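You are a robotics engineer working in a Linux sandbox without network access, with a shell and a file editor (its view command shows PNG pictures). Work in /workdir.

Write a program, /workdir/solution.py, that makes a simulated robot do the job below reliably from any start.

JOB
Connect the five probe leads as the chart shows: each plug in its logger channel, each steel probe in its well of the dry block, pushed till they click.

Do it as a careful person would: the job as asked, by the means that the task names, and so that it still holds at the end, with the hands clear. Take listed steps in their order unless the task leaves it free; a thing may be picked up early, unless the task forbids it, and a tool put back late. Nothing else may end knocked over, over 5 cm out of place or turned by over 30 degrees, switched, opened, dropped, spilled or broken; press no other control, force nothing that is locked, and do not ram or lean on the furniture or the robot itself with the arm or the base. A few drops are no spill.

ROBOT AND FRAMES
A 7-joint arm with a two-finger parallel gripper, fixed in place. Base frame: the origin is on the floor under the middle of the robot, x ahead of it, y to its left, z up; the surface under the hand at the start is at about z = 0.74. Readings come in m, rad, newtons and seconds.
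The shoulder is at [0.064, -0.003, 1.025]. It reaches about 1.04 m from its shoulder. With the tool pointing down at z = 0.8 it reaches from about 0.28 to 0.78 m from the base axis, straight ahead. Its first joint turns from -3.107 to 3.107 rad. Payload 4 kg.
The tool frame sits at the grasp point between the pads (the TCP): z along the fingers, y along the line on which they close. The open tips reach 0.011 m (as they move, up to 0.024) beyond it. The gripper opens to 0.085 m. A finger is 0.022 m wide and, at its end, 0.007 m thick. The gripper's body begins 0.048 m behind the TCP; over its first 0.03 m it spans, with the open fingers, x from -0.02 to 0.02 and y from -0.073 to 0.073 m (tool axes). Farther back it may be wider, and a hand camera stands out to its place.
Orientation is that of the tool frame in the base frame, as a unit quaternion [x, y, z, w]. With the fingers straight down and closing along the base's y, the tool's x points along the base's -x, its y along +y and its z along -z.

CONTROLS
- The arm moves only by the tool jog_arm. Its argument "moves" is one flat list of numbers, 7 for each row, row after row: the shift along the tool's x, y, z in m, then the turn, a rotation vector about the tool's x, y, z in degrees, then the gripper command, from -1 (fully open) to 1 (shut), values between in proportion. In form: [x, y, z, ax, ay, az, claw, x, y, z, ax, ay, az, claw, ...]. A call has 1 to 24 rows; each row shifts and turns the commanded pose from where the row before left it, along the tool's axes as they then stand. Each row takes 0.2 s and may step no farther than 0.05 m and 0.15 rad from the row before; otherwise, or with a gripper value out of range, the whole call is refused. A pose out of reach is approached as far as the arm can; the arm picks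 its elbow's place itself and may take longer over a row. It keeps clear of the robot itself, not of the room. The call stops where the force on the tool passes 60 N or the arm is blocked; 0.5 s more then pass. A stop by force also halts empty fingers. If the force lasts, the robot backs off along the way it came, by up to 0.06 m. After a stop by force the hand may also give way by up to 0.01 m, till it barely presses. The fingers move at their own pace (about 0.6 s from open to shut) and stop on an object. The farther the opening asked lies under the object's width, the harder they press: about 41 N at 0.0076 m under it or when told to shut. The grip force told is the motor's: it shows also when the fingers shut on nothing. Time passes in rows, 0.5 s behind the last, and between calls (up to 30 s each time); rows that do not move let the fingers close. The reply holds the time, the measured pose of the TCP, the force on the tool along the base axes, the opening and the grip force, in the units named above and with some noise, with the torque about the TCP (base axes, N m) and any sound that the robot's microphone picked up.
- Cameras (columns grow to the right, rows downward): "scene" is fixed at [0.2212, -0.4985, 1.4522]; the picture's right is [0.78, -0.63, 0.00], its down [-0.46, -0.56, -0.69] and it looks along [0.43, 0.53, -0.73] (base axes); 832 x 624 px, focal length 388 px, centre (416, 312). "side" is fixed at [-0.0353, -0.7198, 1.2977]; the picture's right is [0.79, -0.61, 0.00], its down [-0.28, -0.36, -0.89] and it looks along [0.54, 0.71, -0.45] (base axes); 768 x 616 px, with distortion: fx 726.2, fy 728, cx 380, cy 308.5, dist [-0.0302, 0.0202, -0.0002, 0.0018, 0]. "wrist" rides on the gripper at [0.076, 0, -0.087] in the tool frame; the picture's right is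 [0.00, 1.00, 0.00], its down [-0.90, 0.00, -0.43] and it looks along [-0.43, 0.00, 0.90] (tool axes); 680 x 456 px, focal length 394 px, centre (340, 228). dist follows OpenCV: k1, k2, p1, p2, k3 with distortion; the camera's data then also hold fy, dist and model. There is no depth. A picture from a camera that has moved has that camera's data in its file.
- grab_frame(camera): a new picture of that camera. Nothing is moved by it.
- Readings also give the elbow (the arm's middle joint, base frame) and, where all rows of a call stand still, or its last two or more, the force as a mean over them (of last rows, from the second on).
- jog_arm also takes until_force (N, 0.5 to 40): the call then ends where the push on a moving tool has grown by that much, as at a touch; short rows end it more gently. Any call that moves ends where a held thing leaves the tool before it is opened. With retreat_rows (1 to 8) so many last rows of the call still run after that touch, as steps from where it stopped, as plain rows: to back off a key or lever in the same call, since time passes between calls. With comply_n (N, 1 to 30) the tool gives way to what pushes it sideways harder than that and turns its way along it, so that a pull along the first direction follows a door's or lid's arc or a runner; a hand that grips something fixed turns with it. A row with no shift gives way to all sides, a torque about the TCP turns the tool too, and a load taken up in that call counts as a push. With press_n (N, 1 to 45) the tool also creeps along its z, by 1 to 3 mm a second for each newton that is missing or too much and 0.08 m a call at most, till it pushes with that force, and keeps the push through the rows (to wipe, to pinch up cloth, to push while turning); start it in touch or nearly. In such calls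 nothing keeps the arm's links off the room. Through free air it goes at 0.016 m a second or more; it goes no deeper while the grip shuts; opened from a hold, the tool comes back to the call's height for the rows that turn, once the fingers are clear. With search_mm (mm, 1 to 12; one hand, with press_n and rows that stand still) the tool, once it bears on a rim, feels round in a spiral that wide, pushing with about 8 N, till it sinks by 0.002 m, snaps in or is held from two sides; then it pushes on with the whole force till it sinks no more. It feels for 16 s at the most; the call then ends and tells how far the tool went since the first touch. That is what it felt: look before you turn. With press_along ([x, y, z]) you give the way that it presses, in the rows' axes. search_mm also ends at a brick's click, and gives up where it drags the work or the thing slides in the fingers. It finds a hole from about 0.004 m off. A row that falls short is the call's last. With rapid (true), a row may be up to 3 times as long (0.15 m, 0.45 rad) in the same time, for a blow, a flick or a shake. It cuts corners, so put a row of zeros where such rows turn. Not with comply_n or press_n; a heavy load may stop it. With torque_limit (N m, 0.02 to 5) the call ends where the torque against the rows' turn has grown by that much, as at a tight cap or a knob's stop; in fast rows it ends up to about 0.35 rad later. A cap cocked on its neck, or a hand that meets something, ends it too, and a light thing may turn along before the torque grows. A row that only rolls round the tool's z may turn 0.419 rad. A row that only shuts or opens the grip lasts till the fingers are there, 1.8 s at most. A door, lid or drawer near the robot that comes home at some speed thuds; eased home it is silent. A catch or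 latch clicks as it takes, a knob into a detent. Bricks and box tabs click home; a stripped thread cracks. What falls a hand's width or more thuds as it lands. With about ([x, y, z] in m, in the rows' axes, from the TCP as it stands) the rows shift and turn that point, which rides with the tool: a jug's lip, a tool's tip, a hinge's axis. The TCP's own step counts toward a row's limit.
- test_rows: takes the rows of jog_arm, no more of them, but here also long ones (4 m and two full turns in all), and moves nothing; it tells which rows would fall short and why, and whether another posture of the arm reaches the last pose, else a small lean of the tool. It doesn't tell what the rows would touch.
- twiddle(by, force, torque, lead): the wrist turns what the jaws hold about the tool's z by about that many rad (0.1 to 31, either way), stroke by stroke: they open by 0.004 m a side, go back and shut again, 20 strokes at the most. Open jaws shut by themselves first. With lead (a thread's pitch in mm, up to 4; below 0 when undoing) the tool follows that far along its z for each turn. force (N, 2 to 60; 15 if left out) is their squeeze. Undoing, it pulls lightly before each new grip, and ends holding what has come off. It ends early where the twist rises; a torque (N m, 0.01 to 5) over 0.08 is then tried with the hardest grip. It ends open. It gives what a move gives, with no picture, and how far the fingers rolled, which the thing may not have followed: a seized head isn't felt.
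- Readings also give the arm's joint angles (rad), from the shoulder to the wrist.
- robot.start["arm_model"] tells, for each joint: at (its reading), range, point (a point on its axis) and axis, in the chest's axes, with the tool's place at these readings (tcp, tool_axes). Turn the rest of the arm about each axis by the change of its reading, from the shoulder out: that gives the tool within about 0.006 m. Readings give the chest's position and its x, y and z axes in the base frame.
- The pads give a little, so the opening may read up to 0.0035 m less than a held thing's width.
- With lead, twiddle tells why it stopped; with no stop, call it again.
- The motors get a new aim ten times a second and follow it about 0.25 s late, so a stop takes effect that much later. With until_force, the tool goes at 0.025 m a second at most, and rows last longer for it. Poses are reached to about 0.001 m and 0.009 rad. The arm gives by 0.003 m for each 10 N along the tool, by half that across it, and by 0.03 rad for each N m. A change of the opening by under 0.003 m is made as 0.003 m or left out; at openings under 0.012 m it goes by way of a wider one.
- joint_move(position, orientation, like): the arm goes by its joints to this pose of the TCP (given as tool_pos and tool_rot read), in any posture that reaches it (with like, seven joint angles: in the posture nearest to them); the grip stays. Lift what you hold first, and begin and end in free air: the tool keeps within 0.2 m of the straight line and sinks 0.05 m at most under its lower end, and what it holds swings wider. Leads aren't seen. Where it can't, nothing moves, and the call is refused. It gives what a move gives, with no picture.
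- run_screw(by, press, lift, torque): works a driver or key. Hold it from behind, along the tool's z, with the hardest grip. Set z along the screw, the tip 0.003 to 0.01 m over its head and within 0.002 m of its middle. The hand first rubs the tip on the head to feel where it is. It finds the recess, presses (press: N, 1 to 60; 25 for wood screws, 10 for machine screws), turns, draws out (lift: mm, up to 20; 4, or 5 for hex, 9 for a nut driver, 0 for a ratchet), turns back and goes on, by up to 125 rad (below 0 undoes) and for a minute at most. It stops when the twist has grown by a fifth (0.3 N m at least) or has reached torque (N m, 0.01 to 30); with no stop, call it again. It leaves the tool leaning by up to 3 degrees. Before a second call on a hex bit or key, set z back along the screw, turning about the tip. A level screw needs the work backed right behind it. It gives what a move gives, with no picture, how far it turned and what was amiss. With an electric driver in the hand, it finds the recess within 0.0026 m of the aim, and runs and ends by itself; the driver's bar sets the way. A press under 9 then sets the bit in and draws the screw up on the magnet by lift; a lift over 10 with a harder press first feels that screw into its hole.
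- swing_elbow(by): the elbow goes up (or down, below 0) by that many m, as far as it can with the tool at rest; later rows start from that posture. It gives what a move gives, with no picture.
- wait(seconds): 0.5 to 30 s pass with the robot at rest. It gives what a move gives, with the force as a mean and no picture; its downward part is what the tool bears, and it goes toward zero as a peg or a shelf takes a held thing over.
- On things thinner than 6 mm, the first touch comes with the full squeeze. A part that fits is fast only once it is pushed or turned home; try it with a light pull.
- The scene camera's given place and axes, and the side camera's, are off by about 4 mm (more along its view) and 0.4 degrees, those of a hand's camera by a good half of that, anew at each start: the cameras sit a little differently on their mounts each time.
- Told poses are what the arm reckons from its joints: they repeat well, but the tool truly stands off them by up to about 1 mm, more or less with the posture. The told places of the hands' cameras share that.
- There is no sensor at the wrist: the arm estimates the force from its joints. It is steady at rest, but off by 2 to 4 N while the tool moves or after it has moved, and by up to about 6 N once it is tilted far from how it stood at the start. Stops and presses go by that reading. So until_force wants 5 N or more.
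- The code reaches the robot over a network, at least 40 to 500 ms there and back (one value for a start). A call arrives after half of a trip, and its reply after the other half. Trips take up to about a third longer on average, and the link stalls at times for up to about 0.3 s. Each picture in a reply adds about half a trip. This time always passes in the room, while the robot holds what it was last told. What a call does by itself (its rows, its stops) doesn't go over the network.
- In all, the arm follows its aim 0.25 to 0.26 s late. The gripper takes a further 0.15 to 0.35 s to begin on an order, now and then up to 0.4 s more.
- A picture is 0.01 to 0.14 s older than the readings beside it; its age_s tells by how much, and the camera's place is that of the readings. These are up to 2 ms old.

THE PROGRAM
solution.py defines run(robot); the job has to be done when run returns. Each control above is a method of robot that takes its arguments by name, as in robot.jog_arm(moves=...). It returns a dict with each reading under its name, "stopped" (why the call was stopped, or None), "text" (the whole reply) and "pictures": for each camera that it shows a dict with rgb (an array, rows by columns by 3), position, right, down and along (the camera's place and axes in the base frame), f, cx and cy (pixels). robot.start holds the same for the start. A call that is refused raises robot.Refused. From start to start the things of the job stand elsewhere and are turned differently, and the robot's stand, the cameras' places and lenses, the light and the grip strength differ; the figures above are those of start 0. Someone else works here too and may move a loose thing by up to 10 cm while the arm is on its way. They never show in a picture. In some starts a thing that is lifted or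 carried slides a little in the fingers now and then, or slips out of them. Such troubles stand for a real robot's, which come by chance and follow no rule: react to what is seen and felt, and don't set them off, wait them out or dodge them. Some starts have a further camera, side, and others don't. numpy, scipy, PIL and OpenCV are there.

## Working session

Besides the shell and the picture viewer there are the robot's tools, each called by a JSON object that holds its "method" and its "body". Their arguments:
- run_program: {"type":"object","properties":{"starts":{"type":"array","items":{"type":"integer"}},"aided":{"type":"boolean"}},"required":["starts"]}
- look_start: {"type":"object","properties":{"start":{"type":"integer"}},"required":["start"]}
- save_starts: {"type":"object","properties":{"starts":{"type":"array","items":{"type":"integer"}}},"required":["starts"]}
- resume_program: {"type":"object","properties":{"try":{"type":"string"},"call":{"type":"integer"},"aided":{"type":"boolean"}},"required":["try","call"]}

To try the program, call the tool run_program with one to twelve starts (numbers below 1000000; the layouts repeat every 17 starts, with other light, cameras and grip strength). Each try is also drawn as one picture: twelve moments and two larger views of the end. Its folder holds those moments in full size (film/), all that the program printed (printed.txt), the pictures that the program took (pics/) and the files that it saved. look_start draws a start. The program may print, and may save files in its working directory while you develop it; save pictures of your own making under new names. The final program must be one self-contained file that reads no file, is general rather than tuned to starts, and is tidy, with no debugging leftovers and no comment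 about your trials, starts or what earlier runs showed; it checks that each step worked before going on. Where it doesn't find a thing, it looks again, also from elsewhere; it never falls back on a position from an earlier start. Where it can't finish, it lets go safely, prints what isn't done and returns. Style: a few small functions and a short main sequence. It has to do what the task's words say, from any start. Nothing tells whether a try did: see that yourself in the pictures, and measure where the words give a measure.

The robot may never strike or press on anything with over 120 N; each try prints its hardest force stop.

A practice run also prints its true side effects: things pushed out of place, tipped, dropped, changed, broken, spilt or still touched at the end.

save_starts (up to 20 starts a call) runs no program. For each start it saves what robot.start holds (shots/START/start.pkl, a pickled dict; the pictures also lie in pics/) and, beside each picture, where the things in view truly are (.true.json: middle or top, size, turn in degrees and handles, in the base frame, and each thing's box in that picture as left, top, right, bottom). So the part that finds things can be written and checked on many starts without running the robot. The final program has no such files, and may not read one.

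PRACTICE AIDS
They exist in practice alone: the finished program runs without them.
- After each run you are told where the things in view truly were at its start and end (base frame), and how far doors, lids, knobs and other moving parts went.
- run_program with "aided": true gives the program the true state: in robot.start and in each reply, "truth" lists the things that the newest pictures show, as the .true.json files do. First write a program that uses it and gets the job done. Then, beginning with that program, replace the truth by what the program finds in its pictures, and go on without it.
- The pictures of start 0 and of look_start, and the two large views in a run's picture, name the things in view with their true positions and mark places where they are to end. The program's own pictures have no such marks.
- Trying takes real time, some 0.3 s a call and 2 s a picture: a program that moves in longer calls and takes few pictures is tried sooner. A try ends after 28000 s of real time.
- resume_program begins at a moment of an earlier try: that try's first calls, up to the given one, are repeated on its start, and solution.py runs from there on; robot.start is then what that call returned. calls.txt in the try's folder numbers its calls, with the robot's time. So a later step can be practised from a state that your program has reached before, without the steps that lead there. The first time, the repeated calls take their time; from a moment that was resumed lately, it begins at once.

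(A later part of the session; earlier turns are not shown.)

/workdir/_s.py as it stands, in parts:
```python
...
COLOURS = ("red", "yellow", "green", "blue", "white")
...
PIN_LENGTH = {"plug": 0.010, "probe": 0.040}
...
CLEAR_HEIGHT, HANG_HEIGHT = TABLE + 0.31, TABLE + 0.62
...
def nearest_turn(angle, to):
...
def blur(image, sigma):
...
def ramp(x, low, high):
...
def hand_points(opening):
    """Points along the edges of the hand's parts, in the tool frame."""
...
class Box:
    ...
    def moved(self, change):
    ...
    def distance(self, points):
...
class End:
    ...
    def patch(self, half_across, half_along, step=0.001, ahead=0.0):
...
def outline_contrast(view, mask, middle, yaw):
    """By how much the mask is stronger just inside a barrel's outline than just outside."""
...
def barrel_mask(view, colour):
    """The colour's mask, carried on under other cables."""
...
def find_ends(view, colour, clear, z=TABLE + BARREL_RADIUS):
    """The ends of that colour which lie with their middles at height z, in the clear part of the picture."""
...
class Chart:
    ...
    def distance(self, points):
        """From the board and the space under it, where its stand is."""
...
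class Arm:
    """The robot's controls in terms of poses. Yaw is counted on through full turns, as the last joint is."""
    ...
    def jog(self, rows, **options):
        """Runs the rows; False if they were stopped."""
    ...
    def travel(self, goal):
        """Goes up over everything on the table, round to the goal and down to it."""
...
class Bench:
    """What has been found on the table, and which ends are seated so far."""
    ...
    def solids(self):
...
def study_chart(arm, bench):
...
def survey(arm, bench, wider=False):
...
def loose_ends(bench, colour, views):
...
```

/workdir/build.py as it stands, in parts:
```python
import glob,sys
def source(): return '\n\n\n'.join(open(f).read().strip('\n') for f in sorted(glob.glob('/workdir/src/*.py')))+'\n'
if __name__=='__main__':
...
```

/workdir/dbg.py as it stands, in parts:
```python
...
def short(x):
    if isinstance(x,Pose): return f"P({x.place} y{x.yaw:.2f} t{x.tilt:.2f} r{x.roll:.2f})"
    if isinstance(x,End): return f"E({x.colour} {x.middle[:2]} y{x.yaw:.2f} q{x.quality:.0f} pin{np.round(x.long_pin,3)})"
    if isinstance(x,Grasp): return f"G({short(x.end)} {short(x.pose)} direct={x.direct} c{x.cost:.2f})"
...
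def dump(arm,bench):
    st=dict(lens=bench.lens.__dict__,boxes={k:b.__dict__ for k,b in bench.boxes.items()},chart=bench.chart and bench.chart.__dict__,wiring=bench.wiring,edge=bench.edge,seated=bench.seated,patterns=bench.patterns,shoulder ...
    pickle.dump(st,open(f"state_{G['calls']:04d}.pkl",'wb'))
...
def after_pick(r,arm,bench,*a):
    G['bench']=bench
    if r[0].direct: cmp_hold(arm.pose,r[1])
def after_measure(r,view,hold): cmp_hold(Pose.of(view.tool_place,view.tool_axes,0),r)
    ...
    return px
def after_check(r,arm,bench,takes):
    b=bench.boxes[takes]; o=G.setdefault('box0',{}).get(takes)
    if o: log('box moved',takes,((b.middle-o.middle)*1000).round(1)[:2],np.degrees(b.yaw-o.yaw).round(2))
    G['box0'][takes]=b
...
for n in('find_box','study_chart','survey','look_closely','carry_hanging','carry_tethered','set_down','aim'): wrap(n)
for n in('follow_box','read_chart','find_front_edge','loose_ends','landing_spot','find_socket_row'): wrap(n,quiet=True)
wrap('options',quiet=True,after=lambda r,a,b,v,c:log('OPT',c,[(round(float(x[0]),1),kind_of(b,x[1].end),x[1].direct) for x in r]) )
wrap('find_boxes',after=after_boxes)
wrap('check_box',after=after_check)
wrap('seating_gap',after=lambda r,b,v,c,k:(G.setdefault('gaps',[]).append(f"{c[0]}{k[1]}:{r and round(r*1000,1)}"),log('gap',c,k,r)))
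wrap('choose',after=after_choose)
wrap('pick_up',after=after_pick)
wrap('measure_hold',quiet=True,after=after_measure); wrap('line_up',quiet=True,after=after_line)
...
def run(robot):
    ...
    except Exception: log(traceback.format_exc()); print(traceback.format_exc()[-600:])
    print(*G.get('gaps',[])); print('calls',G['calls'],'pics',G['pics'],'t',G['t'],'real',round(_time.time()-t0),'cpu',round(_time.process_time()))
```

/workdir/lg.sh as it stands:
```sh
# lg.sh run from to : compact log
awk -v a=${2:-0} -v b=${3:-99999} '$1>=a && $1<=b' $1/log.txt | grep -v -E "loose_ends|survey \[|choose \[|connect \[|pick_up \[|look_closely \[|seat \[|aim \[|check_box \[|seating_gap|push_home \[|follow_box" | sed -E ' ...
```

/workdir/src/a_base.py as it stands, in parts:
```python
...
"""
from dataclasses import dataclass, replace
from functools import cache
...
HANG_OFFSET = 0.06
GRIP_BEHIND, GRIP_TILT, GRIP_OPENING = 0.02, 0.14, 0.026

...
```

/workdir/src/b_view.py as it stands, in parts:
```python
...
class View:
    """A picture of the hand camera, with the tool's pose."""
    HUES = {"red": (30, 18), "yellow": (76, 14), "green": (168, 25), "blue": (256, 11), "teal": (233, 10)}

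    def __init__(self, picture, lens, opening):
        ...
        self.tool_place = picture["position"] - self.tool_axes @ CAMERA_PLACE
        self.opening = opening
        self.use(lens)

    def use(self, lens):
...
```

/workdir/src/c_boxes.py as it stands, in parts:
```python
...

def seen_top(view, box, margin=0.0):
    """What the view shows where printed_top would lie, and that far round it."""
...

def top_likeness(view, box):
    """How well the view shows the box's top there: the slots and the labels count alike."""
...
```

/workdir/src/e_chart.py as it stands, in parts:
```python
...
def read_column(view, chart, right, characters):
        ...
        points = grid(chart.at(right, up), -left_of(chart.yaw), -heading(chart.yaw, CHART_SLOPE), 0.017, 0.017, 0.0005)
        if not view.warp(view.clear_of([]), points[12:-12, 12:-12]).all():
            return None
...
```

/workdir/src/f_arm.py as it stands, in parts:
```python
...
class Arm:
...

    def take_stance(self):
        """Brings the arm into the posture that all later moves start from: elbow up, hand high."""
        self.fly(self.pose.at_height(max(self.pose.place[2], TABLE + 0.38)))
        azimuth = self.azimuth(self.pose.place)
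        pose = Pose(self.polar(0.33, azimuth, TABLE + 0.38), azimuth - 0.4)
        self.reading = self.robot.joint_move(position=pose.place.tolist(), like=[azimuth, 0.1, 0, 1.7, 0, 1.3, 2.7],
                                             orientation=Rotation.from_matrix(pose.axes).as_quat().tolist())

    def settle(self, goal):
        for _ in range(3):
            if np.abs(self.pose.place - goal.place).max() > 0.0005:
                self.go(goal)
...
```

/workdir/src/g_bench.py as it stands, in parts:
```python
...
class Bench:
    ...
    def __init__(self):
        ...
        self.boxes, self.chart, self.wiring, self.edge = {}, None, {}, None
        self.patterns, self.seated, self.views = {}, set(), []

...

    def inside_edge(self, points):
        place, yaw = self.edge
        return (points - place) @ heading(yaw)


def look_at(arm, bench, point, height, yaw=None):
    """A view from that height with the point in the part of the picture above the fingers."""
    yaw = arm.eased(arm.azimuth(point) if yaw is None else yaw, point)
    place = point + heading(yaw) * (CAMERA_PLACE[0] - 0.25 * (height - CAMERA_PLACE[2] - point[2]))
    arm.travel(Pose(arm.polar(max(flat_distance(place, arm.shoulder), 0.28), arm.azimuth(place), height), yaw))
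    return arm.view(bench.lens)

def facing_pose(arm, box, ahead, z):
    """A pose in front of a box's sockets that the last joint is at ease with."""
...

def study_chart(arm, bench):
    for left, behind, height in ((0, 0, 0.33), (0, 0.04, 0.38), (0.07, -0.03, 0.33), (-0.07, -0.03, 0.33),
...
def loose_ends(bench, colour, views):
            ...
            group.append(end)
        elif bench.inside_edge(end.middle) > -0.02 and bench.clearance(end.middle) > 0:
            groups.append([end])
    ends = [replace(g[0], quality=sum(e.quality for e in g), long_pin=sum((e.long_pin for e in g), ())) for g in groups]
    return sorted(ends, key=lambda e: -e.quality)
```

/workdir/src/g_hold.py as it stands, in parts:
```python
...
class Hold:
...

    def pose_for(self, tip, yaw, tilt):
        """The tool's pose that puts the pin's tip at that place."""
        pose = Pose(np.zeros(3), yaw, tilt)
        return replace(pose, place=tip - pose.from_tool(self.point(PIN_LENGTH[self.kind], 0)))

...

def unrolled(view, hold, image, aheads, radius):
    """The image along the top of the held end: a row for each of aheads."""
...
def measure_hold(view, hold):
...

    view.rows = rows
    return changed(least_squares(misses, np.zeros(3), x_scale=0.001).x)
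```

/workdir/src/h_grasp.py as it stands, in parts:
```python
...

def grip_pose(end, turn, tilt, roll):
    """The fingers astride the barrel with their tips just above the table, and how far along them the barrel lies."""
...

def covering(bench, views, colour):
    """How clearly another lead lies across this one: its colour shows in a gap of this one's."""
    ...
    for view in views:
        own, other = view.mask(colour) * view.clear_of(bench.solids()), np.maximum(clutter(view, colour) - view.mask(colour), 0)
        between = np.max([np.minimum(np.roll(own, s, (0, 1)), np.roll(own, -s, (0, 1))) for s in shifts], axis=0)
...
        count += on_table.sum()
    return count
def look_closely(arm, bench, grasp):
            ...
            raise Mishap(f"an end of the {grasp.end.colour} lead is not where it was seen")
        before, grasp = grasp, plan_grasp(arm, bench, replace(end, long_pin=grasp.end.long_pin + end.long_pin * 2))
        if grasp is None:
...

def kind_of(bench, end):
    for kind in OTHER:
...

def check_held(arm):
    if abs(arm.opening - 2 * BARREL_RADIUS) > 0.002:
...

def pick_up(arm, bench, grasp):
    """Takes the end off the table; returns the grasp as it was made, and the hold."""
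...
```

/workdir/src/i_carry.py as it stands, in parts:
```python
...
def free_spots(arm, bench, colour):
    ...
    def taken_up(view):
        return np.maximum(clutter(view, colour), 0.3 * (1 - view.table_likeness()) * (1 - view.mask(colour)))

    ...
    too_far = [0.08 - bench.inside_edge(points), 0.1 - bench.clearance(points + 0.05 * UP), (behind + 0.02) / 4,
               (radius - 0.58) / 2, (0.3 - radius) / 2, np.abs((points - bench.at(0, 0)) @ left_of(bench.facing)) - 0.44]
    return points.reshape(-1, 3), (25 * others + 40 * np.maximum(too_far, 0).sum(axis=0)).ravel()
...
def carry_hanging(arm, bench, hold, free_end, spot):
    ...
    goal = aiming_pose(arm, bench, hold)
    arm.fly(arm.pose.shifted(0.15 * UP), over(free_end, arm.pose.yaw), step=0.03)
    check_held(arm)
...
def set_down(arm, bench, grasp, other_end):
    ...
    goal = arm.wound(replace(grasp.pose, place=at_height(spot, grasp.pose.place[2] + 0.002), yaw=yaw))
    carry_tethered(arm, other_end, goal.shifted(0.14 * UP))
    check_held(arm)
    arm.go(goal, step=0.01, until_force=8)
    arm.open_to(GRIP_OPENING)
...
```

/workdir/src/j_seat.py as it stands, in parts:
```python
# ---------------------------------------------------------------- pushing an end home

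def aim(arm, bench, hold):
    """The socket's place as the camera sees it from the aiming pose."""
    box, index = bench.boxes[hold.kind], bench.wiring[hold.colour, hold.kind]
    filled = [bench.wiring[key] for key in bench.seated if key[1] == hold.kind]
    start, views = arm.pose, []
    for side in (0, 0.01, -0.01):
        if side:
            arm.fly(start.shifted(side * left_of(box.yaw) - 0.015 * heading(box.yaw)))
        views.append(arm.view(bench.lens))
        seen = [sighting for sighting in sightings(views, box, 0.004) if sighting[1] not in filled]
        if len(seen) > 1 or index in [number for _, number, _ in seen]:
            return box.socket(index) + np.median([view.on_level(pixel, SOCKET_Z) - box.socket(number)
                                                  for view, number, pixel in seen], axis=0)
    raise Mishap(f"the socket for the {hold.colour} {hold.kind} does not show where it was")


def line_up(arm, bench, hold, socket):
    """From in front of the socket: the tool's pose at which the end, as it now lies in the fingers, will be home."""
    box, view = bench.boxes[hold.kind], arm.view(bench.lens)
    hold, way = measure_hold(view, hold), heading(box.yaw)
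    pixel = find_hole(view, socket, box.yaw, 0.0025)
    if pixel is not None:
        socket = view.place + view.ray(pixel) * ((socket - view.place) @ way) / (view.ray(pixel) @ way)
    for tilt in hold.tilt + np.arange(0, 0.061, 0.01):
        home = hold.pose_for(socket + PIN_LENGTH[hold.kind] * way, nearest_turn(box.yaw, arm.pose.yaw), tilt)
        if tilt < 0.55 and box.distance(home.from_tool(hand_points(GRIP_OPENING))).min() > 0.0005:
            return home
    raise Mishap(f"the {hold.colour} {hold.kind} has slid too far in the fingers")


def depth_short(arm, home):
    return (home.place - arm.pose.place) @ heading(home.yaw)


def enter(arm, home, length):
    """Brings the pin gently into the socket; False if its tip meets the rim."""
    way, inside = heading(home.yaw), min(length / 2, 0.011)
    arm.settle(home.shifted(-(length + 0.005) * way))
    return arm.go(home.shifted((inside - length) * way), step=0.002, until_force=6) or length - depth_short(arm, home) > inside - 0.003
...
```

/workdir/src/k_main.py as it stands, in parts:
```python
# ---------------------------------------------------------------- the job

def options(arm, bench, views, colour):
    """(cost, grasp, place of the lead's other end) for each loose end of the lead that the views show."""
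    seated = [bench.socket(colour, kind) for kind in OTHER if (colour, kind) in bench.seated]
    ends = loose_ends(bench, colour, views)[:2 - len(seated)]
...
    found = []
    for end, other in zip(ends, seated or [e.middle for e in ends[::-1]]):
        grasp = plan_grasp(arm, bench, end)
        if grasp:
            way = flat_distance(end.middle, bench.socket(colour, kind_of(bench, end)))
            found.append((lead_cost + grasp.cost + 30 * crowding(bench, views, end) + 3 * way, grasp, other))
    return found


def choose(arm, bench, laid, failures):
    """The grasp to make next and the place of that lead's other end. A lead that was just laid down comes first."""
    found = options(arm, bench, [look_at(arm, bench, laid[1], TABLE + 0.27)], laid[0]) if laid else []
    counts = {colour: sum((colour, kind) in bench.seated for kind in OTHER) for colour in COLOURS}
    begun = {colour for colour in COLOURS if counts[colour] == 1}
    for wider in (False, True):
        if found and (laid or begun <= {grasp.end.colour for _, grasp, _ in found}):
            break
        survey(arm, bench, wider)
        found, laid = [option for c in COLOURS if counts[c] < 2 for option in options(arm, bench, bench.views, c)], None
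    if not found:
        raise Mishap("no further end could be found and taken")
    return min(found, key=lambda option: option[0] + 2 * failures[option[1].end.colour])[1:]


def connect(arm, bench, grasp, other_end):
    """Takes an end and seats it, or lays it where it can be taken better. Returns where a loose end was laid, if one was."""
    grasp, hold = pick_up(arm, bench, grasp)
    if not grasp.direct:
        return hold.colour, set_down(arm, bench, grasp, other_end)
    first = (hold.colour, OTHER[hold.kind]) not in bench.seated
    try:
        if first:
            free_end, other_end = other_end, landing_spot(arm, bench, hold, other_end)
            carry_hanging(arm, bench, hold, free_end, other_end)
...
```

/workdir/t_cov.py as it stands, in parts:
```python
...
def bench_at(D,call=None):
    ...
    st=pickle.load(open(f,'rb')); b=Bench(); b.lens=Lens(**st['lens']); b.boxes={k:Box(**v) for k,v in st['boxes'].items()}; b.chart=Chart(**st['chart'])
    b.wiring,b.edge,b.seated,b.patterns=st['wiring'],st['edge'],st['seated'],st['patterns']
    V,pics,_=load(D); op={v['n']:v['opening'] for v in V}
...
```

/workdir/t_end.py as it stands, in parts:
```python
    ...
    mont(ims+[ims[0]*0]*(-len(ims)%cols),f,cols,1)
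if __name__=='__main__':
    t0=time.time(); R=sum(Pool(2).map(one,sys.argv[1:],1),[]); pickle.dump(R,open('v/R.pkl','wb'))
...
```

View /workdir/v/a.png

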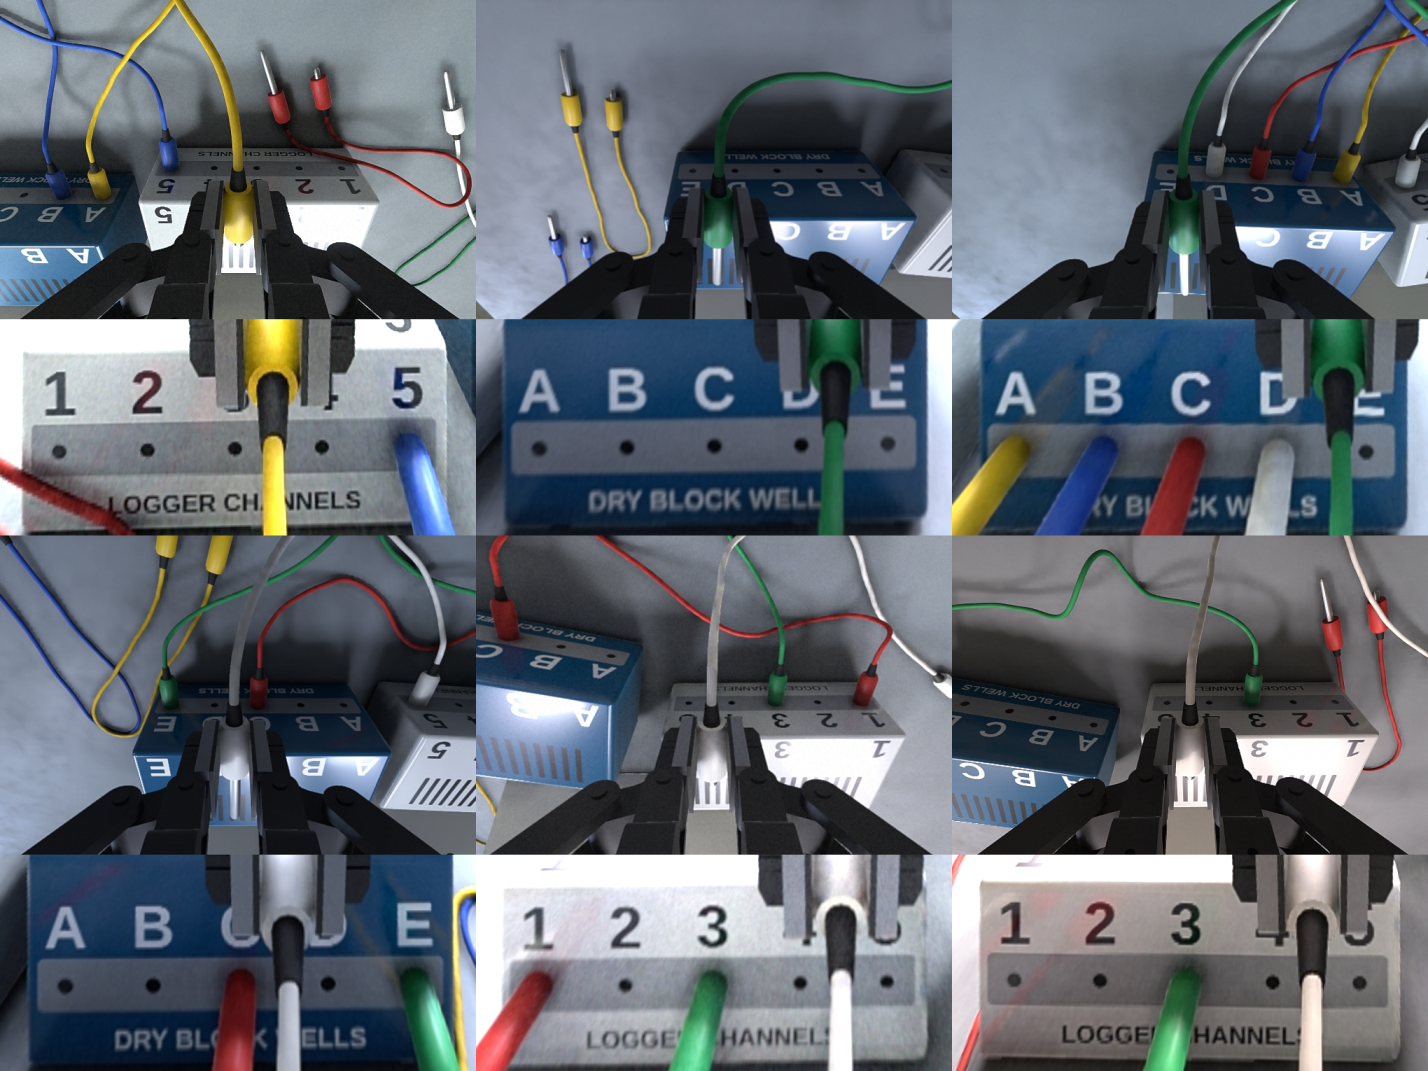

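```bash
cd /workdir && python3 - <<'E'
def edit(p,*pairs):
    p='/workdir/src/'+p; s=open(p).read()
    for a,b in pairs:
        if isinstance(a,tuple):
            i=s.index(a[0]); j=s.index(a[1],i) if a[1] else len(s); s=s[:i]+b+s[j:]
        else:
            assert a in s,(p,a); s=s.replace(a,b)
    open(p,'w').write(s.rstrip()+'\n')
open('/workdir/ed.py','w').write('''def edit(p,*pairs):
    p='/workdir/src/'+p; s=open(p).read()
    for a,b in pairs:
        if isinstance(a,tuple):
            i=s.index(a[0]); j=s.index(a[1],i) if a[1] else len(s); s=s[:i]+b+s[j:]
        else:
            assert a in s,(p,a); s=s.replace(a,b)
    open(p,'w').write(s.rstrip()+'\\n')
''')
edit('a_base.py',("0.02, 0.14, 0.026","0.02, 0.14, 0.024"))
edit('b_view.py',
 ("        self.opening = opening\n        self.use(lens)","        self.opening = opening\n        self.use(lens)\n        self.clear_of_fingers = cv2.erode(self.clear_of([]), np.ones((7, 7)))"),
 ("HUES = {\"red\": (30, 18), \"yellow\": (76, 14), \"green\": (168, 25), \"blue\": (256, 11), \"teal\": (233, 10)}","HUES = {\"red\": (30, 18), \"yellow\": (76, 14), \"green\": (168, 25), \"blue\": (256, 11)}"))
edit('c_boxes.py',
 (("def seen_top","def top_likeness"),'''def seen_print(view, points):
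    return fine_detail(view.warp(view.rgb, points)[..., 2]) * view.warp(view.clear_of_fingers, points)


def seen_top(view, box, margin=0.0):
    """What the view shows where printed_top would lie, and that far round it."""
    middle = at_height(box.middle + heading(box.yaw) * 0.049, TABLE + BOX_HEIGHT[box.takes])
    return seen_print(view, grid(middle, -left_of(box.yaw), -heading(box.yaw), 0.095 + margin, 0.045 + margin, 0.001))


def labels_agree(view, box):
    """Whether the labels over the sockets show where they should, rather than some sockets further along."""
    seen = seen_print(view, grid(box.middle + 0.027 * UP, -left_of(box.yaw), -UP, 0.195, 0.017, 0.001))
    match = cv2.matchTemplate(seen, printed_top(box.takes)[66:], cv2.TM_CCORR).max(axis=0)
    return abs(match.argmax() - 100) < 6


'''))
edit('e_chart.py',("view.warp(view.clear_of([]), points[12:-12, 12:-12])","view.warp(view.clear_of_fingers, points[12:-12, 12:-12])"))
edit('f_arm.py',
 (("    def take_stance","    def settle"),'''    def take_stance(self):
        """Brings the arm into the posture that all later moves start from: elbow up, hand high."""
        self.fly(self.pose.at_height(max(self.pose.place[2], TABLE + 0.38)))
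        for azimuth in np.clip(self.azimuth(self.pose.place), -0.6, 1.1) + np.array([0, -0.4, 0.4, -0.8]):
            pose = Pose(self.polar(0.35, azimuth, TABLE + 0.38), azimuth - 0.5)
            with suppress(self.robot.Refused):
                self.reading = self.robot.joint_move(position=pose.place.tolist(), like=[azimuth, 0.1, 0, 1.7, 0, 1.3, 2.6],
                                                     orientation=Rotation.from_matrix(pose.axes).as_quat().tolist())
                return

'''))
edit('a_base.py',("from dataclasses","from contextlib import suppress\nfrom dataclasses"))
edit('g_bench.py',
 ("self.patterns, self.seated, self.views = {}, set(), []","self.seated, self.views, self.misses = set(), [], []"),
 (("def facing_pose","def study_chart"),'''def find_box(arm, views, takes):
    """The box that the views show best, or None."""
    places = [at_height(view.on_level(view.centre - [0, 70], TABLE + BOX_HEIGHT[takes]), SOCKET_Z) for view in views]
    likeness, box = max((find_top(view, Box(takes, place, arm.azimuth(place)), 0.25, 1.2) for view, place in zip(views, places)),
                        key=lambda found: found[0])
    return box if likeness > 0.5 else None


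def check_box(arm, bench, takes):
    """Notes where a box stands now; returns a near view of it."""
    for height, left in ((0.25, 0), (0.27, 0.04), (0.4, 0), (0.25, 0), (0.27, -0.04), (0.45, 0.1), (0.25, 0)):
        before = bench.boxes[takes]
        view = look_at(arm, bench, before.middle + left * left_of(before.yaw), TABLE + height, before.yaw)
        likeness, box = find_top(view, before, 0.13, 0.6)
        if likeness > 0.5:
            bench.boxes[takes] = box
            if height < 0.3 and flat_distance(box.middle, before.middle) < 0.02:
                return view
    raise Mishap(f"the box for the {takes}s was lost from sight")


def face_views(arm, bench, box):
    """Views of a box's sockets from in front, at two heights."""
    views = []
    for ahead, height in ((0.07, 0.26), (0.05, 0.16)):
        place = at_height(box.middle - ahead * heading(box.yaw), TABLE + height)
        (arm.fly if views else arm.travel)(Pose(place, arm.eased(box.yaw, place), 0.1))
        views.append(arm.view(bench.lens))
    return views


def find_boxes(arm, bench):
    """Finds both boxes, and from their sockets how the camera sits on its mount."""
    views = []
    for radius, first in ((0.38, 1.1), (0.55, 1.1), (0.3, 0.75), (0.47, 1.45)):
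        views += [look_at(arm, bench, arm.polar(radius, first - turn, TABLE), TABLE + 0.38) for turn in (0, 0.7, 1.4)]
        bench.boxes = {takes: bench.boxes.get(takes) or find_box(arm, views[-3:], takes) for takes in OTHER}
        if all(bench.boxes.values()):
            break
    else:
        raise Mishap("the logger and the dry block were not both found")
    bench.lens.table_colour = table_colour(views)
    for takes in ("probe", "plug"):
        views += [check_box(arm, bench, takes), *face_views(arm, bench, bench.boxes[takes])]
    boxes = list(bench.boxes.values())
    for reach in (0.007, 0.003):
        boxes, bench.lens = adjust(boxes, [sightings(views, box, reach) for box in boxes], bench.lens)
        views = [view.use(bench.lens) for view in views]
    bench.boxes = {box.takes: box for box in boxes}


'''),
 ("    def inside_edge(self, points):\n        place, yaw = self.edge\n        return (points - place) @ heading(yaw)\n",
  '''    def inside_edge(self, points):
        place, yaw = self.edge
        return (points - place) @ heading(yaw)

    def aside(self, points):
        return np.abs((points - self.at(0, 0)) @ left_of(self.facing))

    def on_table(self, points):
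        return (np.abs(self.inside_edge(points) - 0.28) < 0.3) & (self.aside(points) < 0.65)
'''),
 ("elif bench.inside_edge(end.middle) > -0.02 and bench.clearance","elif bench.on_table(end.middle) and bench.clearance"),
 (("    ends = [replace(g[0], quality",None),"    return sorted((replace(g[0], quality=sum(e.quality for e in g)) for g in groups), key=lambda e: -e.quality)\n"))
edit('g_hold.py',
 ('''    def pose_for(self, tip, yaw, tilt):''','''    def pose_for(self, tip, yaw, tilt, roll=0.0):'''),
 ("pose = Pose(np.zeros(3), yaw, tilt)\n        return replace(pose, place=tip","pose = Pose(np.zeros(3), yaw, tilt, roll)\n        return replace(pose, place=tip"),
 ("def unrolled(",'''def long_pin_edges(view, hold):
    """How clearly two edges, a pin's width apart, show where only a probe's pin reaches."""
    points = view.from_tool(hold.point(np.arange(0.016, 0.03, 0.0005)[:, None], np.arange(-18, 19) * PIN_RADIUS / 10, np.pi / 2))
    light = view.warp(np.log(view.rgb + 10), points)
    edges = np.linalg.norm(np.median(light[:, 3:] - light[:, :-3], axis=0), axis=1)
    return np.minimum(edges[2:12], cv2.dilate(edges, np.ones((3, 1))).ravel()[22:32]).max()


def unrolled('''),
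 ("    view.rows = rows\n",""))
edit('h_grasp.py',
 (("def grip_pose","def covering"),'''def grip_pose(end, behind, turn, tilt, roll):
    """The fingers astride the barrel with their tips just above the table, and how far along them the barrel lies."""
    pose = Pose(np.zeros(3), end.yaw + turn, tilt, roll)
    point = end.middle - heading(end.yaw) * (behind - BARREL_LENGTH / 2)
    depth = (BARREL_RADIUS - 0.001 + pose.from_tool(hand_points(GRIP_OPENING))[:, 2].min()) / pose.axes[2, 2]
    return replace(pose, place=point - depth * pose.axes[:, 2]), depth


def crowding(bench, views, end):
    """For each place to grip at, counted back from the barrel's front: how much of the fingers' room cables take up."""
    points = end.patch(0.019, 0.03)
    others, own = (np.nan_to_num(top_view(bench, views, image_of, points))
                   for image_of in (lambda view: view.clutter(end.colour), lambda view: view.mask(end.colour)))
    aside = np.abs(np.arange(-19, 20))
    taken = np.maximum(others, own * (aside > 12))[:, aside > 8].mean(axis=1)
    return {behind / 1000: taken[33 - behind:58 - behind].mean() for behind in (20, 25, 11, 4, 31)}


def plan_grasp(arm, bench, views, end):
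    """The best way to take the end, or None. Places where a grasp has failed count against it."""
    hand, found = hand_points(GRIP_OPENING), []
    for (behind, crowded), turn, tilt, roll in product(crowding(bench, views, end).items(), (0, np.pi),
                                                       (GRIP_TILT, 0.25, 0.36, 0.48, 0, -0.15, -0.3, -0.45),
                                                       (0, 0.08, -0.08, 0.16, -0.16, 0.25, -0.25)):
        pose, depth = grip_pose(end, behind, turn, tilt, roll)
        if depth < 0.026 and arm.reaches(pose) and flat_distance(pose.place, arm.shoulder) > 0.18:
            room = bench.clearance(pose.from_tool(hand)).min()
            direct = turn == 0 and tilt >= GRIP_TILT and depth < 0.0225 and GRIP_BEHIND <= behind < 0.03
            missed = sum(2 + 4 * (gap < 0.006) for gap in (flat_distance(pose.place, miss) for miss in bench.misses) if gap < 0.03)
            cost = (3 * (not direct) + 300 * abs(depth - 0.0195) + 100 * max(0.01 - room, 0) + 100 * abs(behind - GRIP_BEHIND)
                    + 50 * crowded + missed)
            found += [Grasp(end, pose, direct, cost)] * int(room > 0.003)
    best = min(found, key=lambda grasp: grasp.cost, default=None)
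    return best and replace(best, pose=arm.wound(best.pose, arm.azimuth(best.pose.place) - np.pi))


'''),
 ("np.maximum(clutter(view, colour) - view.mask(colour), 0)","np.maximum(view.clutter(colour) - view.mask(colour), 0)"),
 ("        on_table = bench.inside_edge(view.on_level(np.argwhere(between * other > 0.25)[:, ::-1], TABLE)) > 0\n        count += on_table.sum()","        count += bench.on_table(view.on_level(np.argwhere(between * other > 0.25)[:, ::-1], TABLE)).sum()"),
 ("plan_grasp(arm, bench, replace(end, long_pin=grasp.end.long_pin + end.long_pin * 2))","plan_grasp(arm, bench, [view], end)"),
 (("def kind_of","def check_held"),""),
 (("def pick_up",None),'''def take(arm, bench, grasp):
    """Closes the fingers on the end where it lies; returns the grasp as it was made."""
    arm.open_to(GRIP_OPENING)
    bench.misses.append(grasp.pose.place)
    grasp = look_closely(arm, bench, grasp)
    goal = grasp.pose
    if arm.go(goal.shifted(0.016 * UP), step=0.01, until_force=9):
        arm.settle(goal.shifted(0.016 * UP))
        arm.go(goal, step=0.004, until_force=7)
    if arm.pose.place[2] > goal.place[2] + 0.003:
        raise Mishap(f"the fingers met something above the {grasp.end.colour} lead")
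    arm.open_to(0)
    check_held(arm)
    return replace(grasp, pose=arm.pose)


def lift(arm, bench, grasp):
    """Lifts the end and tells, unless the lead's other end is seated already, whether it is the plug or the probe."""
    end, taken = grasp.end, grasp.pose
    front = (end.middle + heading(end.yaw) * BARREL_LENGTH / 2 - taken.place) @ taken.axes * [1, 0, 1]
    kinds = [kind for kind in OTHER if (end.colour, kind) not in bench.seated]
    hold, edges = Hold(end.colour, kinds[0], front, taken.tilt), []
    for height in (0.02, 0.05, 0.09) if len(kinds) > 1 and grasp.direct else (0.02,):
        arm.fly(taken.shifted(height * UP), step=0.01)
        edges.append(long_pin_edges(arm.view(bench.lens), hold))
    return replace(hold, kind=kinds[-1]) if np.median(edges) > 0.036 else hold
'''))
edit('h_grasp.py',("    bench.misses.append(grasp.pose.place)\n    grasp = look_closely(arm, bench, grasp)\n    goal = grasp.pose\n","    with noting_miss(bench, grasp):\n        grasp = look_closely(arm, bench, grasp)\n    goal = grasp.pose\n"))
E
cat src/h_grasp.py | sed -n 48,100p
```

```text
def covering(bench, views, colour):
    """How clearly another lead lies across this one: its colour shows in a gap of this one's."""
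    shifts = [np.int32(np.round(gap * heading(turn)[:2])) for turn in np.arange(8) * np.pi / 8 for gap in (4, 7, 10)]
    count = 0
    for view in views:
        own, other = view.mask(colour) * view.clear_of(bench.solids()), np.maximum(view.clutter(colour) - view.mask(colour), 0)
        between = np.max([np.minimum(np.roll(own, s, (0, 1)), np.roll(own, -s, (0, 1))) for s in shifts], axis=0)
        count += bench.on_table(view.on_level(np.argwhere(between * other > 0.25)[:, ::-1], TABLE)).sum()
    return count


def look_closely(arm, bench, grasp):
    """The grasp planned anew from a view of the end from just above."""
    for _ in range(3):
        arm.travel(grasp.pose.shifted(0.11 * UP))
        view = arm.view(bench.lens)
        ends = find_ends(view, grasp.end.colour, view.clear_of(bench.solids()))
        end = min(ends, key=lambda e: flat_distance(e.middle, grasp.end.middle), default=None)
        if end is None or flat_distance(end.middle, grasp.end.middle) > 0.02:
            raise Mishap(f"an end of the {grasp.end.colour} lead is not where it was seen")
        before, grasp = grasp, plan_grasp(arm, bench, [view], end)
        if grasp is None:
            raise Mishap(f"an end of the {end.colour} lead is out of the fingers' reach")
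        if heading(grasp.pose.yaw) @ heading(before.pose.yaw) > 0.95:
            return replace(grasp, pose=replace(grasp.pose, yaw=nearest_turn(grasp.pose.yaw, before.pose.yaw)))
    raise Mishap(f"the views of the {grasp.end.colour} lead do not agree")


def check_held(arm):
    if abs(arm.opening - 2 * BARREL_RADIUS) > 0.002:
        raise Mishap("the fingers do not hold a barrel")


def take(arm, bench, grasp):
    """Closes the fingers on the end where it lies; returns the grasp as it was made."""
    arm.open_to(GRIP_OPENING)
    with noting_miss(bench, grasp):
        grasp = look_closely(arm, bench, grasp)
    goal = grasp.pose
    if arm.go(goal.shifted(0.016 * UP), step=0.01, until_force=9):
        arm.settle(goal.shifted(0.016 * UP))
        arm.go(goal, step=0.004, until_force=7)
    if arm.pose.place[2] > goal.place[2] + 0.003:
        raise Mishap(f"the fingers met something above the {grasp.end.colour} lead")
    arm.open_to(0)
    check_held(arm)
    return replace(grasp, pose=arm.pose)


def lift(arm, bench, grasp):
    """Lifts the end and tells, unless the lead's other end is seated already, whether it is the plug or the probe."""
    end, taken = grasp.end, grasp.pose
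    front = (end.middle + heading(end.yaw) * BARREL_LENGTH / 2 - taken.place) @ taken.axes * [1, 0, 1]
```

```bash
cd /workdir && python3 - <<'E'
from ed import edit
edit('h_grasp.py',
 (("def look_closely","def check_held"),'''def look_closely(arm, bench, grasp):
    """The grasp planned anew from a view of the end from just above."""
    for _ in range(3):
        arm.travel(grasp.pose.shifted(0.11 * UP))
        view = arm.view(bench.lens)
        ends = find_ends(view, grasp.end.colour, view.clear_of(bench.solids()))
        end = min(ends, key=lambda e: flat_distance(e.middle, grasp.end.middle), default=None)
        anew = end and flat_distance(end.middle, grasp.end.middle) < 0.03 and plan_grasp(arm, bench, [view], end)
        if not anew:
            break
        if heading(anew.pose.yaw) @ heading(grasp.pose.yaw) > 0.95 and flat_distance(anew.pose.place, grasp.pose.place) < 0.02:
            return replace(anew, pose=replace(anew.pose, yaw=nearest_turn(anew.pose.yaw, grasp.pose.yaw)))
        grasp = anew
    bench.misses.append(grasp.pose.place)
    raise Mishap(f"an end of the {grasp.end.colour} lead cannot be taken where it was seen")


'''),
 ('''    with noting_miss(bench, grasp):
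        grasp = look_closely(arm, bench, grasp)
    goal = grasp.pose
''','''    grasp = look_closely(arm, bench, grasp)
    goal = grasp.pose
    bench.misses.append(goal.place)
'''),
 ("    check_held(arm)\n    return replace(grasp, pose=arm.pose)","    check_held(arm)\n    bench.misses.pop()\n    return replace(grasp, pose=arm.pose)"),
 (("    hold, edges = Hold(",None),'''    hold, edges = Hold(end.colour, kinds[0], front, taken.tilt), []
    arm.fly(taken.shifted(0.02 * UP), step=0.007)
    if len(kinds) == 1 or not grasp.direct:
        return hold
    for height in (0.03, 0.06, 0.1):
        arm.fly(taken.shifted(height * UP), step=0.015)
        edges.append(long_pin_edges(arm.view(bench.lens), hold))
    return replace(hold, kind="probe" if np.median(edges) > 0.036 else "plug")
'''))
edit('i_carry.py',
 ("np.maximum(clutter(view, colour),","np.maximum(view.clutter(colour),"),
 ("np.abs((points - bench.at(0, 0)) @ left_of(bench.facing)) - 0.44","bench.aside(points) - 0.44"),
 ("arm.fly(arm.pose.shifted(0.15 * UP), over(free_end","arm.fly(arm.pose.at_height(TABLE + 0.2), over(free_end"),
 ("    carry_tethered(arm, other_end, goal.shifted(0.14 * UP))\n    check_held(arm)\n","    carry_tethered(arm, other_end, goal.shifted(0.14 * UP))\n"))
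open('/workdir/src/j_seat.py','w').write('''# ---------------------------------------------------------------- pushing an end home

def aim(arm, bench, hold):
    """The socket's place as the camera sees it from the aiming pose."""
    box, index = bench.boxes[hold.kind], bench.wiring[hold.colour, hold.kind]
    filled = [bench.wiring[key] for key in bench.seated if key[1] == hold.kind]
    start, views = arm.pose, []
    for side in (0, 0.01, -0.01):
        if side:
            arm.fly(start.shifted(side * left_of(box.yaw) - 0.015 * heading(box.yaw)))
        views.append(arm.view(bench.lens))
        seen = [sighting for sighting in sightings(views, box, 0.004) if sighting[1] not in filled]
        if labels_agree(views[-1], box) and (len(seen) > 1 or index in [number for _, number, _ in seen]):
            return box.socket(index) + np.median([view.on_level(pixel, SOCKET_Z) - box.socket(number)
                                                  for view, number, pixel in seen], axis=0)
    raise Mishap(f"the socket for the {hold.colour} {hold.kind} does not show where it was")


def home_pose(arm, bench, hold, socket):
    """The tool's pose at which the held end is home, the hand leaning as little as keeps it off both boxes."""
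    box, neighbour, hand = bench.boxes[hold.kind], bench.boxes[OTHER[hold.kind]], hand_points(GRIP_OPENING)
    tip, yaw = socket + PIN_LENGTH[hold.kind] * heading(box.yaw), nearest_turn(box.yaw, arm.pose.yaw)
    for tilt in hold.tilt + np.arange(0, 0.061, 0.01):
        poses = [hold.pose_for(tip, yaw, tilt, roll) for roll in np.linspace(-0.5, 0.5, 21)]
        home = max(poses, key=lambda pose: min(neighbour.distance(pose.from_tool(hand)).min(), 0.012) - 0.005 * abs(pose.roll))
        if tilt < 0.55 and box.distance(home.from_tool(hand)).min() > 0.0005:
            return home
    raise Mishap(f"the {hold.colour} {hold.kind} has slid too far in the fingers")


def line_up(arm, bench, hold, socket):
    """From in front of the socket: the home pose for the socket and for the end as the camera now sees them."""
    yaw, view = bench.boxes[hold.kind].yaw, arm.view(bench.lens)
    pixel = find_hole(view, socket, yaw, 0.0025)
    if pixel is not None:
        socket = view.place + view.ray(pixel) * ((socket - view.place) @ heading(yaw)) / (view.ray(pixel) @ heading(yaw))
    return home_pose(arm, bench, measure_hold(view, hold), socket)


def depth_short(arm, home):
    return (home.place - arm.pose.place) @ heading(home.yaw)


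def enter(arm, home, length):
    """Brings the pin gently into the socket; False if something stops it before its tip is in."""
    way, inside = heading(home.yaw), min(length / 2, 0.011)
    if not arm.go(home.shifted(-(length + 0.006) * way), step=0.005, until_force=9):
        return False
    arm.settle(home.shifted(-(length + 0.005) * way))
    return arm.go(home.shifted((inside - length) * way), step=0.002, until_force=6) or length - depth_short(arm, home) > inside - 0.003


def push_home(arm, home):
    """Pushes on, at last in short steps, till the catch is heard; then lets the push off. False if it stays silent."""
    def step(length):
        return [*(length * way @ arm.pose.axes), 0, 0, 0]

    way, snaps = heading(home.yaw), arm.snaps
    arm.jog([step(0.003)] * int(depth_short(arm, home) / 0.003))
    for _ in range(15):
        if arm.snaps > snaps or depth_short(arm, home) < -0.01 or -arm.force @ way > 50:
            break
        arm.jog([step(0.003), step(0)])
    arm.jog([step(min(arm.force @ way, 0) / 2200)])
    return arm.snaps > snaps


def let_go(arm):
    """Opens the fingers on a seated end and draws them off it."""
    arm.open_to(GRIP_OPENING)
    back = arm.pose.shifted(-0.003 * heading(arm.pose.yaw))
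    clear = back.shifted(-0.025 * back.axes[:, 2] - 0.002 * heading(back.yaw))
    arm.fly(back, clear, clear.shifted(0.08 * UP - 0.004 * heading(back.yaw)), step=0.025)


def seat(arm, bench, hold):
    """From the aiming pose: pushes the held end into its socket and lets go."""
    check_held(arm)
    socket, length = aim(arm, bench, hold), PIN_LENGTH[hold.kind]
    home = home_pose(arm, bench, hold, socket)
    ready = home.shifted(-(length + 0.014) * heading(home.yaw))
    arm.fly(ready.at_height(arm.pose.place[2]), ready.shifted(0.075 * UP))
    if not arm.go(ready, step=0.01, until_force=9):
        raise Mishap("something is in the way in front of the socket")
    for left, up in ((0, 0), (0, -2), (0, 2), (1.5, 0), (-1.5, 0), (0, -4), (0, 4)):
        check_held(arm)
        home = line_up(arm, bench, hold, socket).shifted((left * left_of(home.yaw) + up * UP) / 1000)
        entered = enter(arm, home, length)
        if entered and push_home(arm, home):
            return let_go(arm)
        arm.go(home.shifted(-(length + 0.006) * heading(home.yaw)), ready, step=0.004)
        if entered:
            break
    raise Mishap(f"the {hold.colour} {hold.kind} did not click into its socket")


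def seating_gap(bench, view, colour, kind):
    """How far the barrel stands off its socket; None if no barrel shows there."""
    yaw, mask = bench.boxes[kind].yaw, blur(barrel_mask(view, colour), 1.2)
    contrast, gap = max((outline_contrast(view, mask, bench.socket(colour, kind) - (gap + BARREL_LENGTH / 2) * heading(yaw), yaw), gap)
                        for gap in np.arange(-0.003, PIN_LENGTH[kind], 0.0005))
    return gap if contrast > 0.35 else None


def press_again(arm, bench, colour, kind, gap):
    """Takes an end that stands off its socket by the gap and pushes it home."""
    grip = Pose(np.zeros(3), 0, GRIP_TILT)
    hold = Hold(colour, kind, np.array([0, 0, 0.02]) + GRIP_BEHIND * heading(0) @ grip.axes, GRIP_TILT)
    home = arm.wound(home_pose(arm, bench, hold, bench.socket(colour, kind)))
    grip = home.shifted(-gap * heading(home.yaw))
    arm.open_to(GRIP_OPENING)
    arm.travel(grip.shifted(-0.1 * grip.axes[:, 2]))
    if arm.go(grip, step=0.01, until_force=7):
        arm.open_to(0)
        push_home(arm, home)
    let_go(arm)


def inspect(arm, bench, kind):
    """Looks at the ends seated in a box. One that stands off is pushed again; one that has come out is struck off."""
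    view = check_box(arm, bench, kind)
    for colour in [colour for colour in COLOURS if (colour, kind) in bench.seated]:
        gap = seating_gap(bench, view, colour, kind)
        if gap is not None and gap > 0.003:
            press_again(arm, bench, colour, kind, gap)
        elif gap is None and find_hole(view, bench.socket(colour, kind), bench.boxes[kind].yaw, 0.002) is not None:
            bench.seated.remove((colour, kind))
''')
open('/workdir/src/k_main.py','w').write('''# ---------------------------------------------------------------- the job

def options(arm, bench, views, colour):
    """(cost, grasp, place of the lead's other end) for each loose end of the lead that the views show.

    A lead that is begun comes first, then those that no other lies on, from the middle of the table outward.
    """
    seated = [bench.socket(colour, kind) for kind in OTHER if (colour, kind) in bench.seated]
    ends, found = loose_ends(bench, colour, views)[:3], []
    lead_cost = -10 if seated else min(covering(bench, views, colour) / 3, 8) + 3 * (len(ends) < 2)
    for rank, end in enumerate(ends):
        grasp = plan_grasp(arm, bench, views, end)
        other_end = (seated + [other.middle for other in ends if other is not end] + [end.middle])[0]
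        doubt = 8 * (rank >= 2 - len(seated)) + 8 * ramp(end.quality, 600, 200)
        if grasp:
            found.append((lead_cost + doubt + grasp.cost + 6 * bench.aside(end.middle), grasp, other_end))
    return found


def choose(arm, bench, laid, failures):
    """The grasp to make next and the place of that lead's other end. A lead that was just laid down comes first."""
    if laid:
        found = options(arm, bench, [look_at(arm, bench, laid[1], TABLE + 0.27)], laid[0])
        if found and min(cost for cost, _, _ in found) < 6:
            return min(found, key=lambda option: option[0])[1:]
    counts = {colour: sum((colour, kind) in bench.seated for kind in OTHER) for colour in COLOURS}
    for wider in (False, True):
        survey(arm, bench, wider)
        found = [option for c in COLOURS if counts[c] < 2 for option in options(arm, bench, bench.views, c)]
        if found and {c for c in COLOURS if counts[c] == 1} <= {grasp.end.colour for cost, grasp, _ in found if cost < 0}:
            break
    if not found:
        raise Mishap("no further end could be found and taken")
    return min(found, key=lambda option: option[0] + 3 * failures[option[1].end.colour])[1:]


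def connect(arm, bench, grasp, other_end):
    """Takes an end and seats it, or lays it where it can be taken better. Returns where a loose end was laid, if one was."""
    grasp = take(arm, bench, grasp)
    try:
        hold = lift(arm, bench, grasp)
        if not grasp.direct:
            return hold.colour, set_down(arm, bench, grasp, other_end)
        first = (hold.colour, OTHER[hold.kind]) not in bench.seated
        if first:
            free_end, other_end = other_end, landing_spot(arm, bench, hold, other_end)
            carry_hanging(arm, bench, hold, free_end, other_end)
        else:
            carry_tethered(arm, other_end, aiming_pose(arm, bench, hold))
        seat(arm, bench, hold)
    except Mishap:
        if 0.002 < arm.opening < 0.02:
            set_down(arm, bench, grasp, other_end)
        raise
    bench.seated.add((hold.colour, hold.kind))
    for kind in OTHER if len(bench.seated) == len(bench.wiring) else [hold.kind]:
        inspect(arm, bench, kind)
    return (hold.colour, other_end) if first else None


def connect_all(arm, bench):
    failures, laid = dict.fromkeys(COLOURS, 0), None
    for _ in range(40):
        if len(bench.seated) == len(bench.wiring) or sum(failures.values()) > 7:
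            return
        grasp, other_end = choose(arm, bench, laid, failures)
        try:
            laid = connect(arm, bench, grasp, other_end)
        except Mishap as mishap:
            print(f"Trying again: {mishap}.")
            failures[grasp.end.colour] += 1
            laid = None
            arm.open_to(GRIP_OPENING)
            for kind in OTHER:
                inspect(arm, bench, kind)


def run(robot):
    arm, bench = Arm(robot), Bench()
    try:
        arm.take_stance()
        find_boxes(arm, bench)
        study_chart(arm, bench)
        connect_all(arm, bench)
    except (Mishap, robot.Refused) as mishap:
        print(f"Stopped: {mishap}.")
    arm.go(arm.pose.at_height(CLEAR_HEIGHT))
    left = [f"{colour} {kind}" for colour in COLOURS for kind in OTHER if (colour, kind) not in bench.seated]
    print(f"Not connected: {', '.join(left)}." if left else "All five leads are connected.")
''')
s=open('/workdir/dbg.py').read()
s=s.replace(" pin{np.round(x.long_pin,3)}","").replace("patterns=bench.patterns,","misses=bench.misses,").replace("kind_of(b,x[1].end),x[1].direct)","int(x[1].direct),int(x[1].end.quality))")
s=s.replace("if r[0].direct: cmp_hold(arm.pose,r[1])","if a[0].direct: cmp_hold(arm.pose,r)").replace("wrap('pick_up',after=after_pick)","wrap('take'); wrap('lift',after=after_pick); wrap('long_pin_edges',quiet=True); wrap('press_again'); wrap('labels_agree',quiet=True)")
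s=s.replace("'follow_box',","").replace(",'find_socket_row'","")
s=s.replace("""wrap('seating_gap',after=lambda r,b,v,c,k:(G.setdefault('gaps',[]).append(f"{c[0]}{k[1]}:{r and round(r*1000,1)}"),log('gap',c,k,r)))""","""wrap('seating_gap',quiet=True,after=lambda r,b,v,c,k:G.setdefault('gaps',{}).update({c[0]+k[1]:r and round(float(r)*1000,1)}))""")
s=s.replace("print(*G.get('gaps',[])); ","print(*[f'{k}:{v}' for k,v in G.get('gaps',{}).items() if v is None or abs(v)>1.5],end=' '); ")
s=s.replace("def after_check(r,arm,bench,takes):\n    b=bench.boxes[takes]; o=G.setdefault('box0',{}).get(takes)\n    if o: log(","def after_check(r,arm,bench,takes):\n    b=bench.boxes[takes]; o=G.setdefault('box0',{}).get(takes)\n    if o and (flat_distance(b.middle,o.middle)>0.002 or abs(b.yaw-o.yaw)>0.01): log(")
open('/workdir/dbg.py','w').write(s)
s=open('/workdir/t_cov.py').read()
s=s.replace("b.wiring,b.edge,b.seated,b.patterns=st['wiring'],st['edge'],st['seated'],st['patterns']","b.wiring,b.edge,b.seated,b.misses=st['wiring'],st['edge'],st['seated'],st.get('misses',[])")
s=s[:s.index("if __name__")]
open('/workdir/t_cov.py','w').write(s)
s=open('/workdir/lg.sh').read().replace("pick_up \\[","take \\[|lift \\[|measure_hold|labels_agree -> True").replace("|follow_box","")
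open('/workdir/lg.sh','w').write(s)
E
cat > t_x.py <<'E'
from t_end import *
def one(s):
    D=f'runs/017_start{s}'; arm,b=bench_at(D); V,_,_=load(D); A=[]; Gs=[]
    for v in V:
        st=v['stack']
        if not('aim' in st or 'check_box' in st): continue
        w=b.get(v['n']); B={k:tbox(v['truth'][NAME[k]],k) for k in OTHER}
        k=min(OTHER,key=lambda k:flat_distance(B[k].middle,w.tool_place+0.05*heading(B[k].yaw)))
        if 'aim' in st: A.append([labels_agree(w,B[k].moved([*(left_of(B[k].yaw)*d)[:2],0])) for d in(0,-0.04,0.04,0.08)])
        elif s:
            box=b.boxes[k]=find_top(w,B[k],0.01,0.05)[1]
            for c in COLOURS:
                t=truth_end(v['truth'],c,k)
                if t: Gs.append((t[0][2]>0.77,c,k,seating_gap(b,w,c,k),find_hole(w,b.socket(c,k),box.yaw,0.002) is not None))
    return A,Gs
R=Pool(2).map(one,(0,1,2,3,4,5,8,10),1); A=sum((r[0] for r in R),[]); Gs=sum((r[1] for r in R),[])
print(len(A),np.sum(A,0))
for c in COLOURS:
  for k in OTHER:
    g=[x for x in Gs if x[0] and x[1:3]==(c,k)]; e=[x for x in Gs if not x[0] and x[1:3]==(c,k)]; ga=[x[3]*1000 for x in g if x[3] is not None]
    print(c,k,len(g),'fit',len(ga),np.percentile(ga or [0],[0,50,100]).round(1),'holes',sum(x[4] for x in g),'| empty',len(e),'fit',sum(x[3] is not None for x in e),'holes',sum(x[4] for x in e))
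for D,call in(('runs/017_start1',263),('runs/017_start0',40),('runs/017_start3',40)):
    arm,b=bench_at(D,call); t=time.time()
    for c in COLOURS:
        if sum(k[0]==c for k in b.seated)<2: print(c,[(round(float(x[0]),1),round(float(x[1].cost),1),bool(x[1].direct),int(x[1].end.quality),round(float((x[1].end.middle-x[1].pose.place)@heading(x[1].end.yaw)),3)) for x in options(arm,b,b.views,c)])
    print(time.time()-t)
E
python3 t_x.py
```

```text
87 [87  0  0  0]
red plug 33 fit 33 [-1.  -0.5  0. ] holes 0 | empty 16 fit 0 holes 12
red probe 33 fit 33 [-1.  -0.5  0. ] holes 0 | empty 15 fit 0 holes 15
yellow plug 27 fit 27 [-0.5 -0.5  1. ] holes 0 | empty 22 fit 0 holes 22
yellow probe 27 fit 27 [-1.5 -1.   1. ] holes 0 | empty 21 fit 0 holes 21
green plug 36 fit 36 [-1.  -0.5  0.5] holes 0 | empty 13 fit 0 holes 13
green probe 29 fit 29 [-1.  -0.5  0.5] holes 0 | empty 19 fit 0 holes 18
blue plug 25 fit 25 [-1.  0.  1.] holes 0 | empty 24 fit 0 holes 24
blue probe 24 fit 24 [-0.5  0.   1. ] holes 0 | empty 24 fit 0 holes 24
white plug 21 fit 19 [-1.5 -0.5  1. ] holes 0 | empty 28 fit 0 holes 28
white probe 18 fit 18 [0.5 2.2 4. ] holes 0 | empty 30 fit 0 holes 30
red [(9.5, 5.1, True, 924, 0.008), (25.1, 15.0, False, 306, 0.007), (24.5, 4.5, False, 237, -0.006)]
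green [(-3.9, 3.6, True, 2098, 0.008)]
white [(5.4, 0.0, True, 2296, 0.008), (5.9, 0.0, True, 2026, 0.008)]
3.40144419670105
red [(17.5, 9.7, False, 1950, -0.011), (12.1, 4.4, False, 1150, 0.007)]
yellow [(3.0, 0.0, True, 1112, 0.008), (7.8, 5.1, False, 850, -0.014)]
green [(11.7, 1.1, True, 1212, 0.008), (16.8, 6.0, True, 1137, 0.008)]
blue [(2.5, 0.0, True, 1501, 0.008), (2.3, 0.1, True, 1343, 0.008)]
white [(10.2, 0.0, True, 679, 0.008), (11.7, 0.1, True, 516, 0.008)]
5.557933568954468
red [(3.8, 0.2, True, 2451, 0.008), (4.9, 1.1, True, 1915, 0.008), (18.4, 6.4, False, 632, 0.018)]
yellow [(10.4, 3.0, False, 2434, 0.005), (10.1, 3.0, False, 1724, 0.005)]
green [(9.6, 0.1, True, 927, 0.008), (11.4, 1.6, True, 890, 0.008)]
blue [(13.5, 3.4, False, 1703, 0.002), (13.4, 3.2, False, 1094, 0.002)]
white [(10.4, 0.0, True, 603, 0.008), (13.7, 0.0, True, 424, 0.008)]
5.5094170570373535
```

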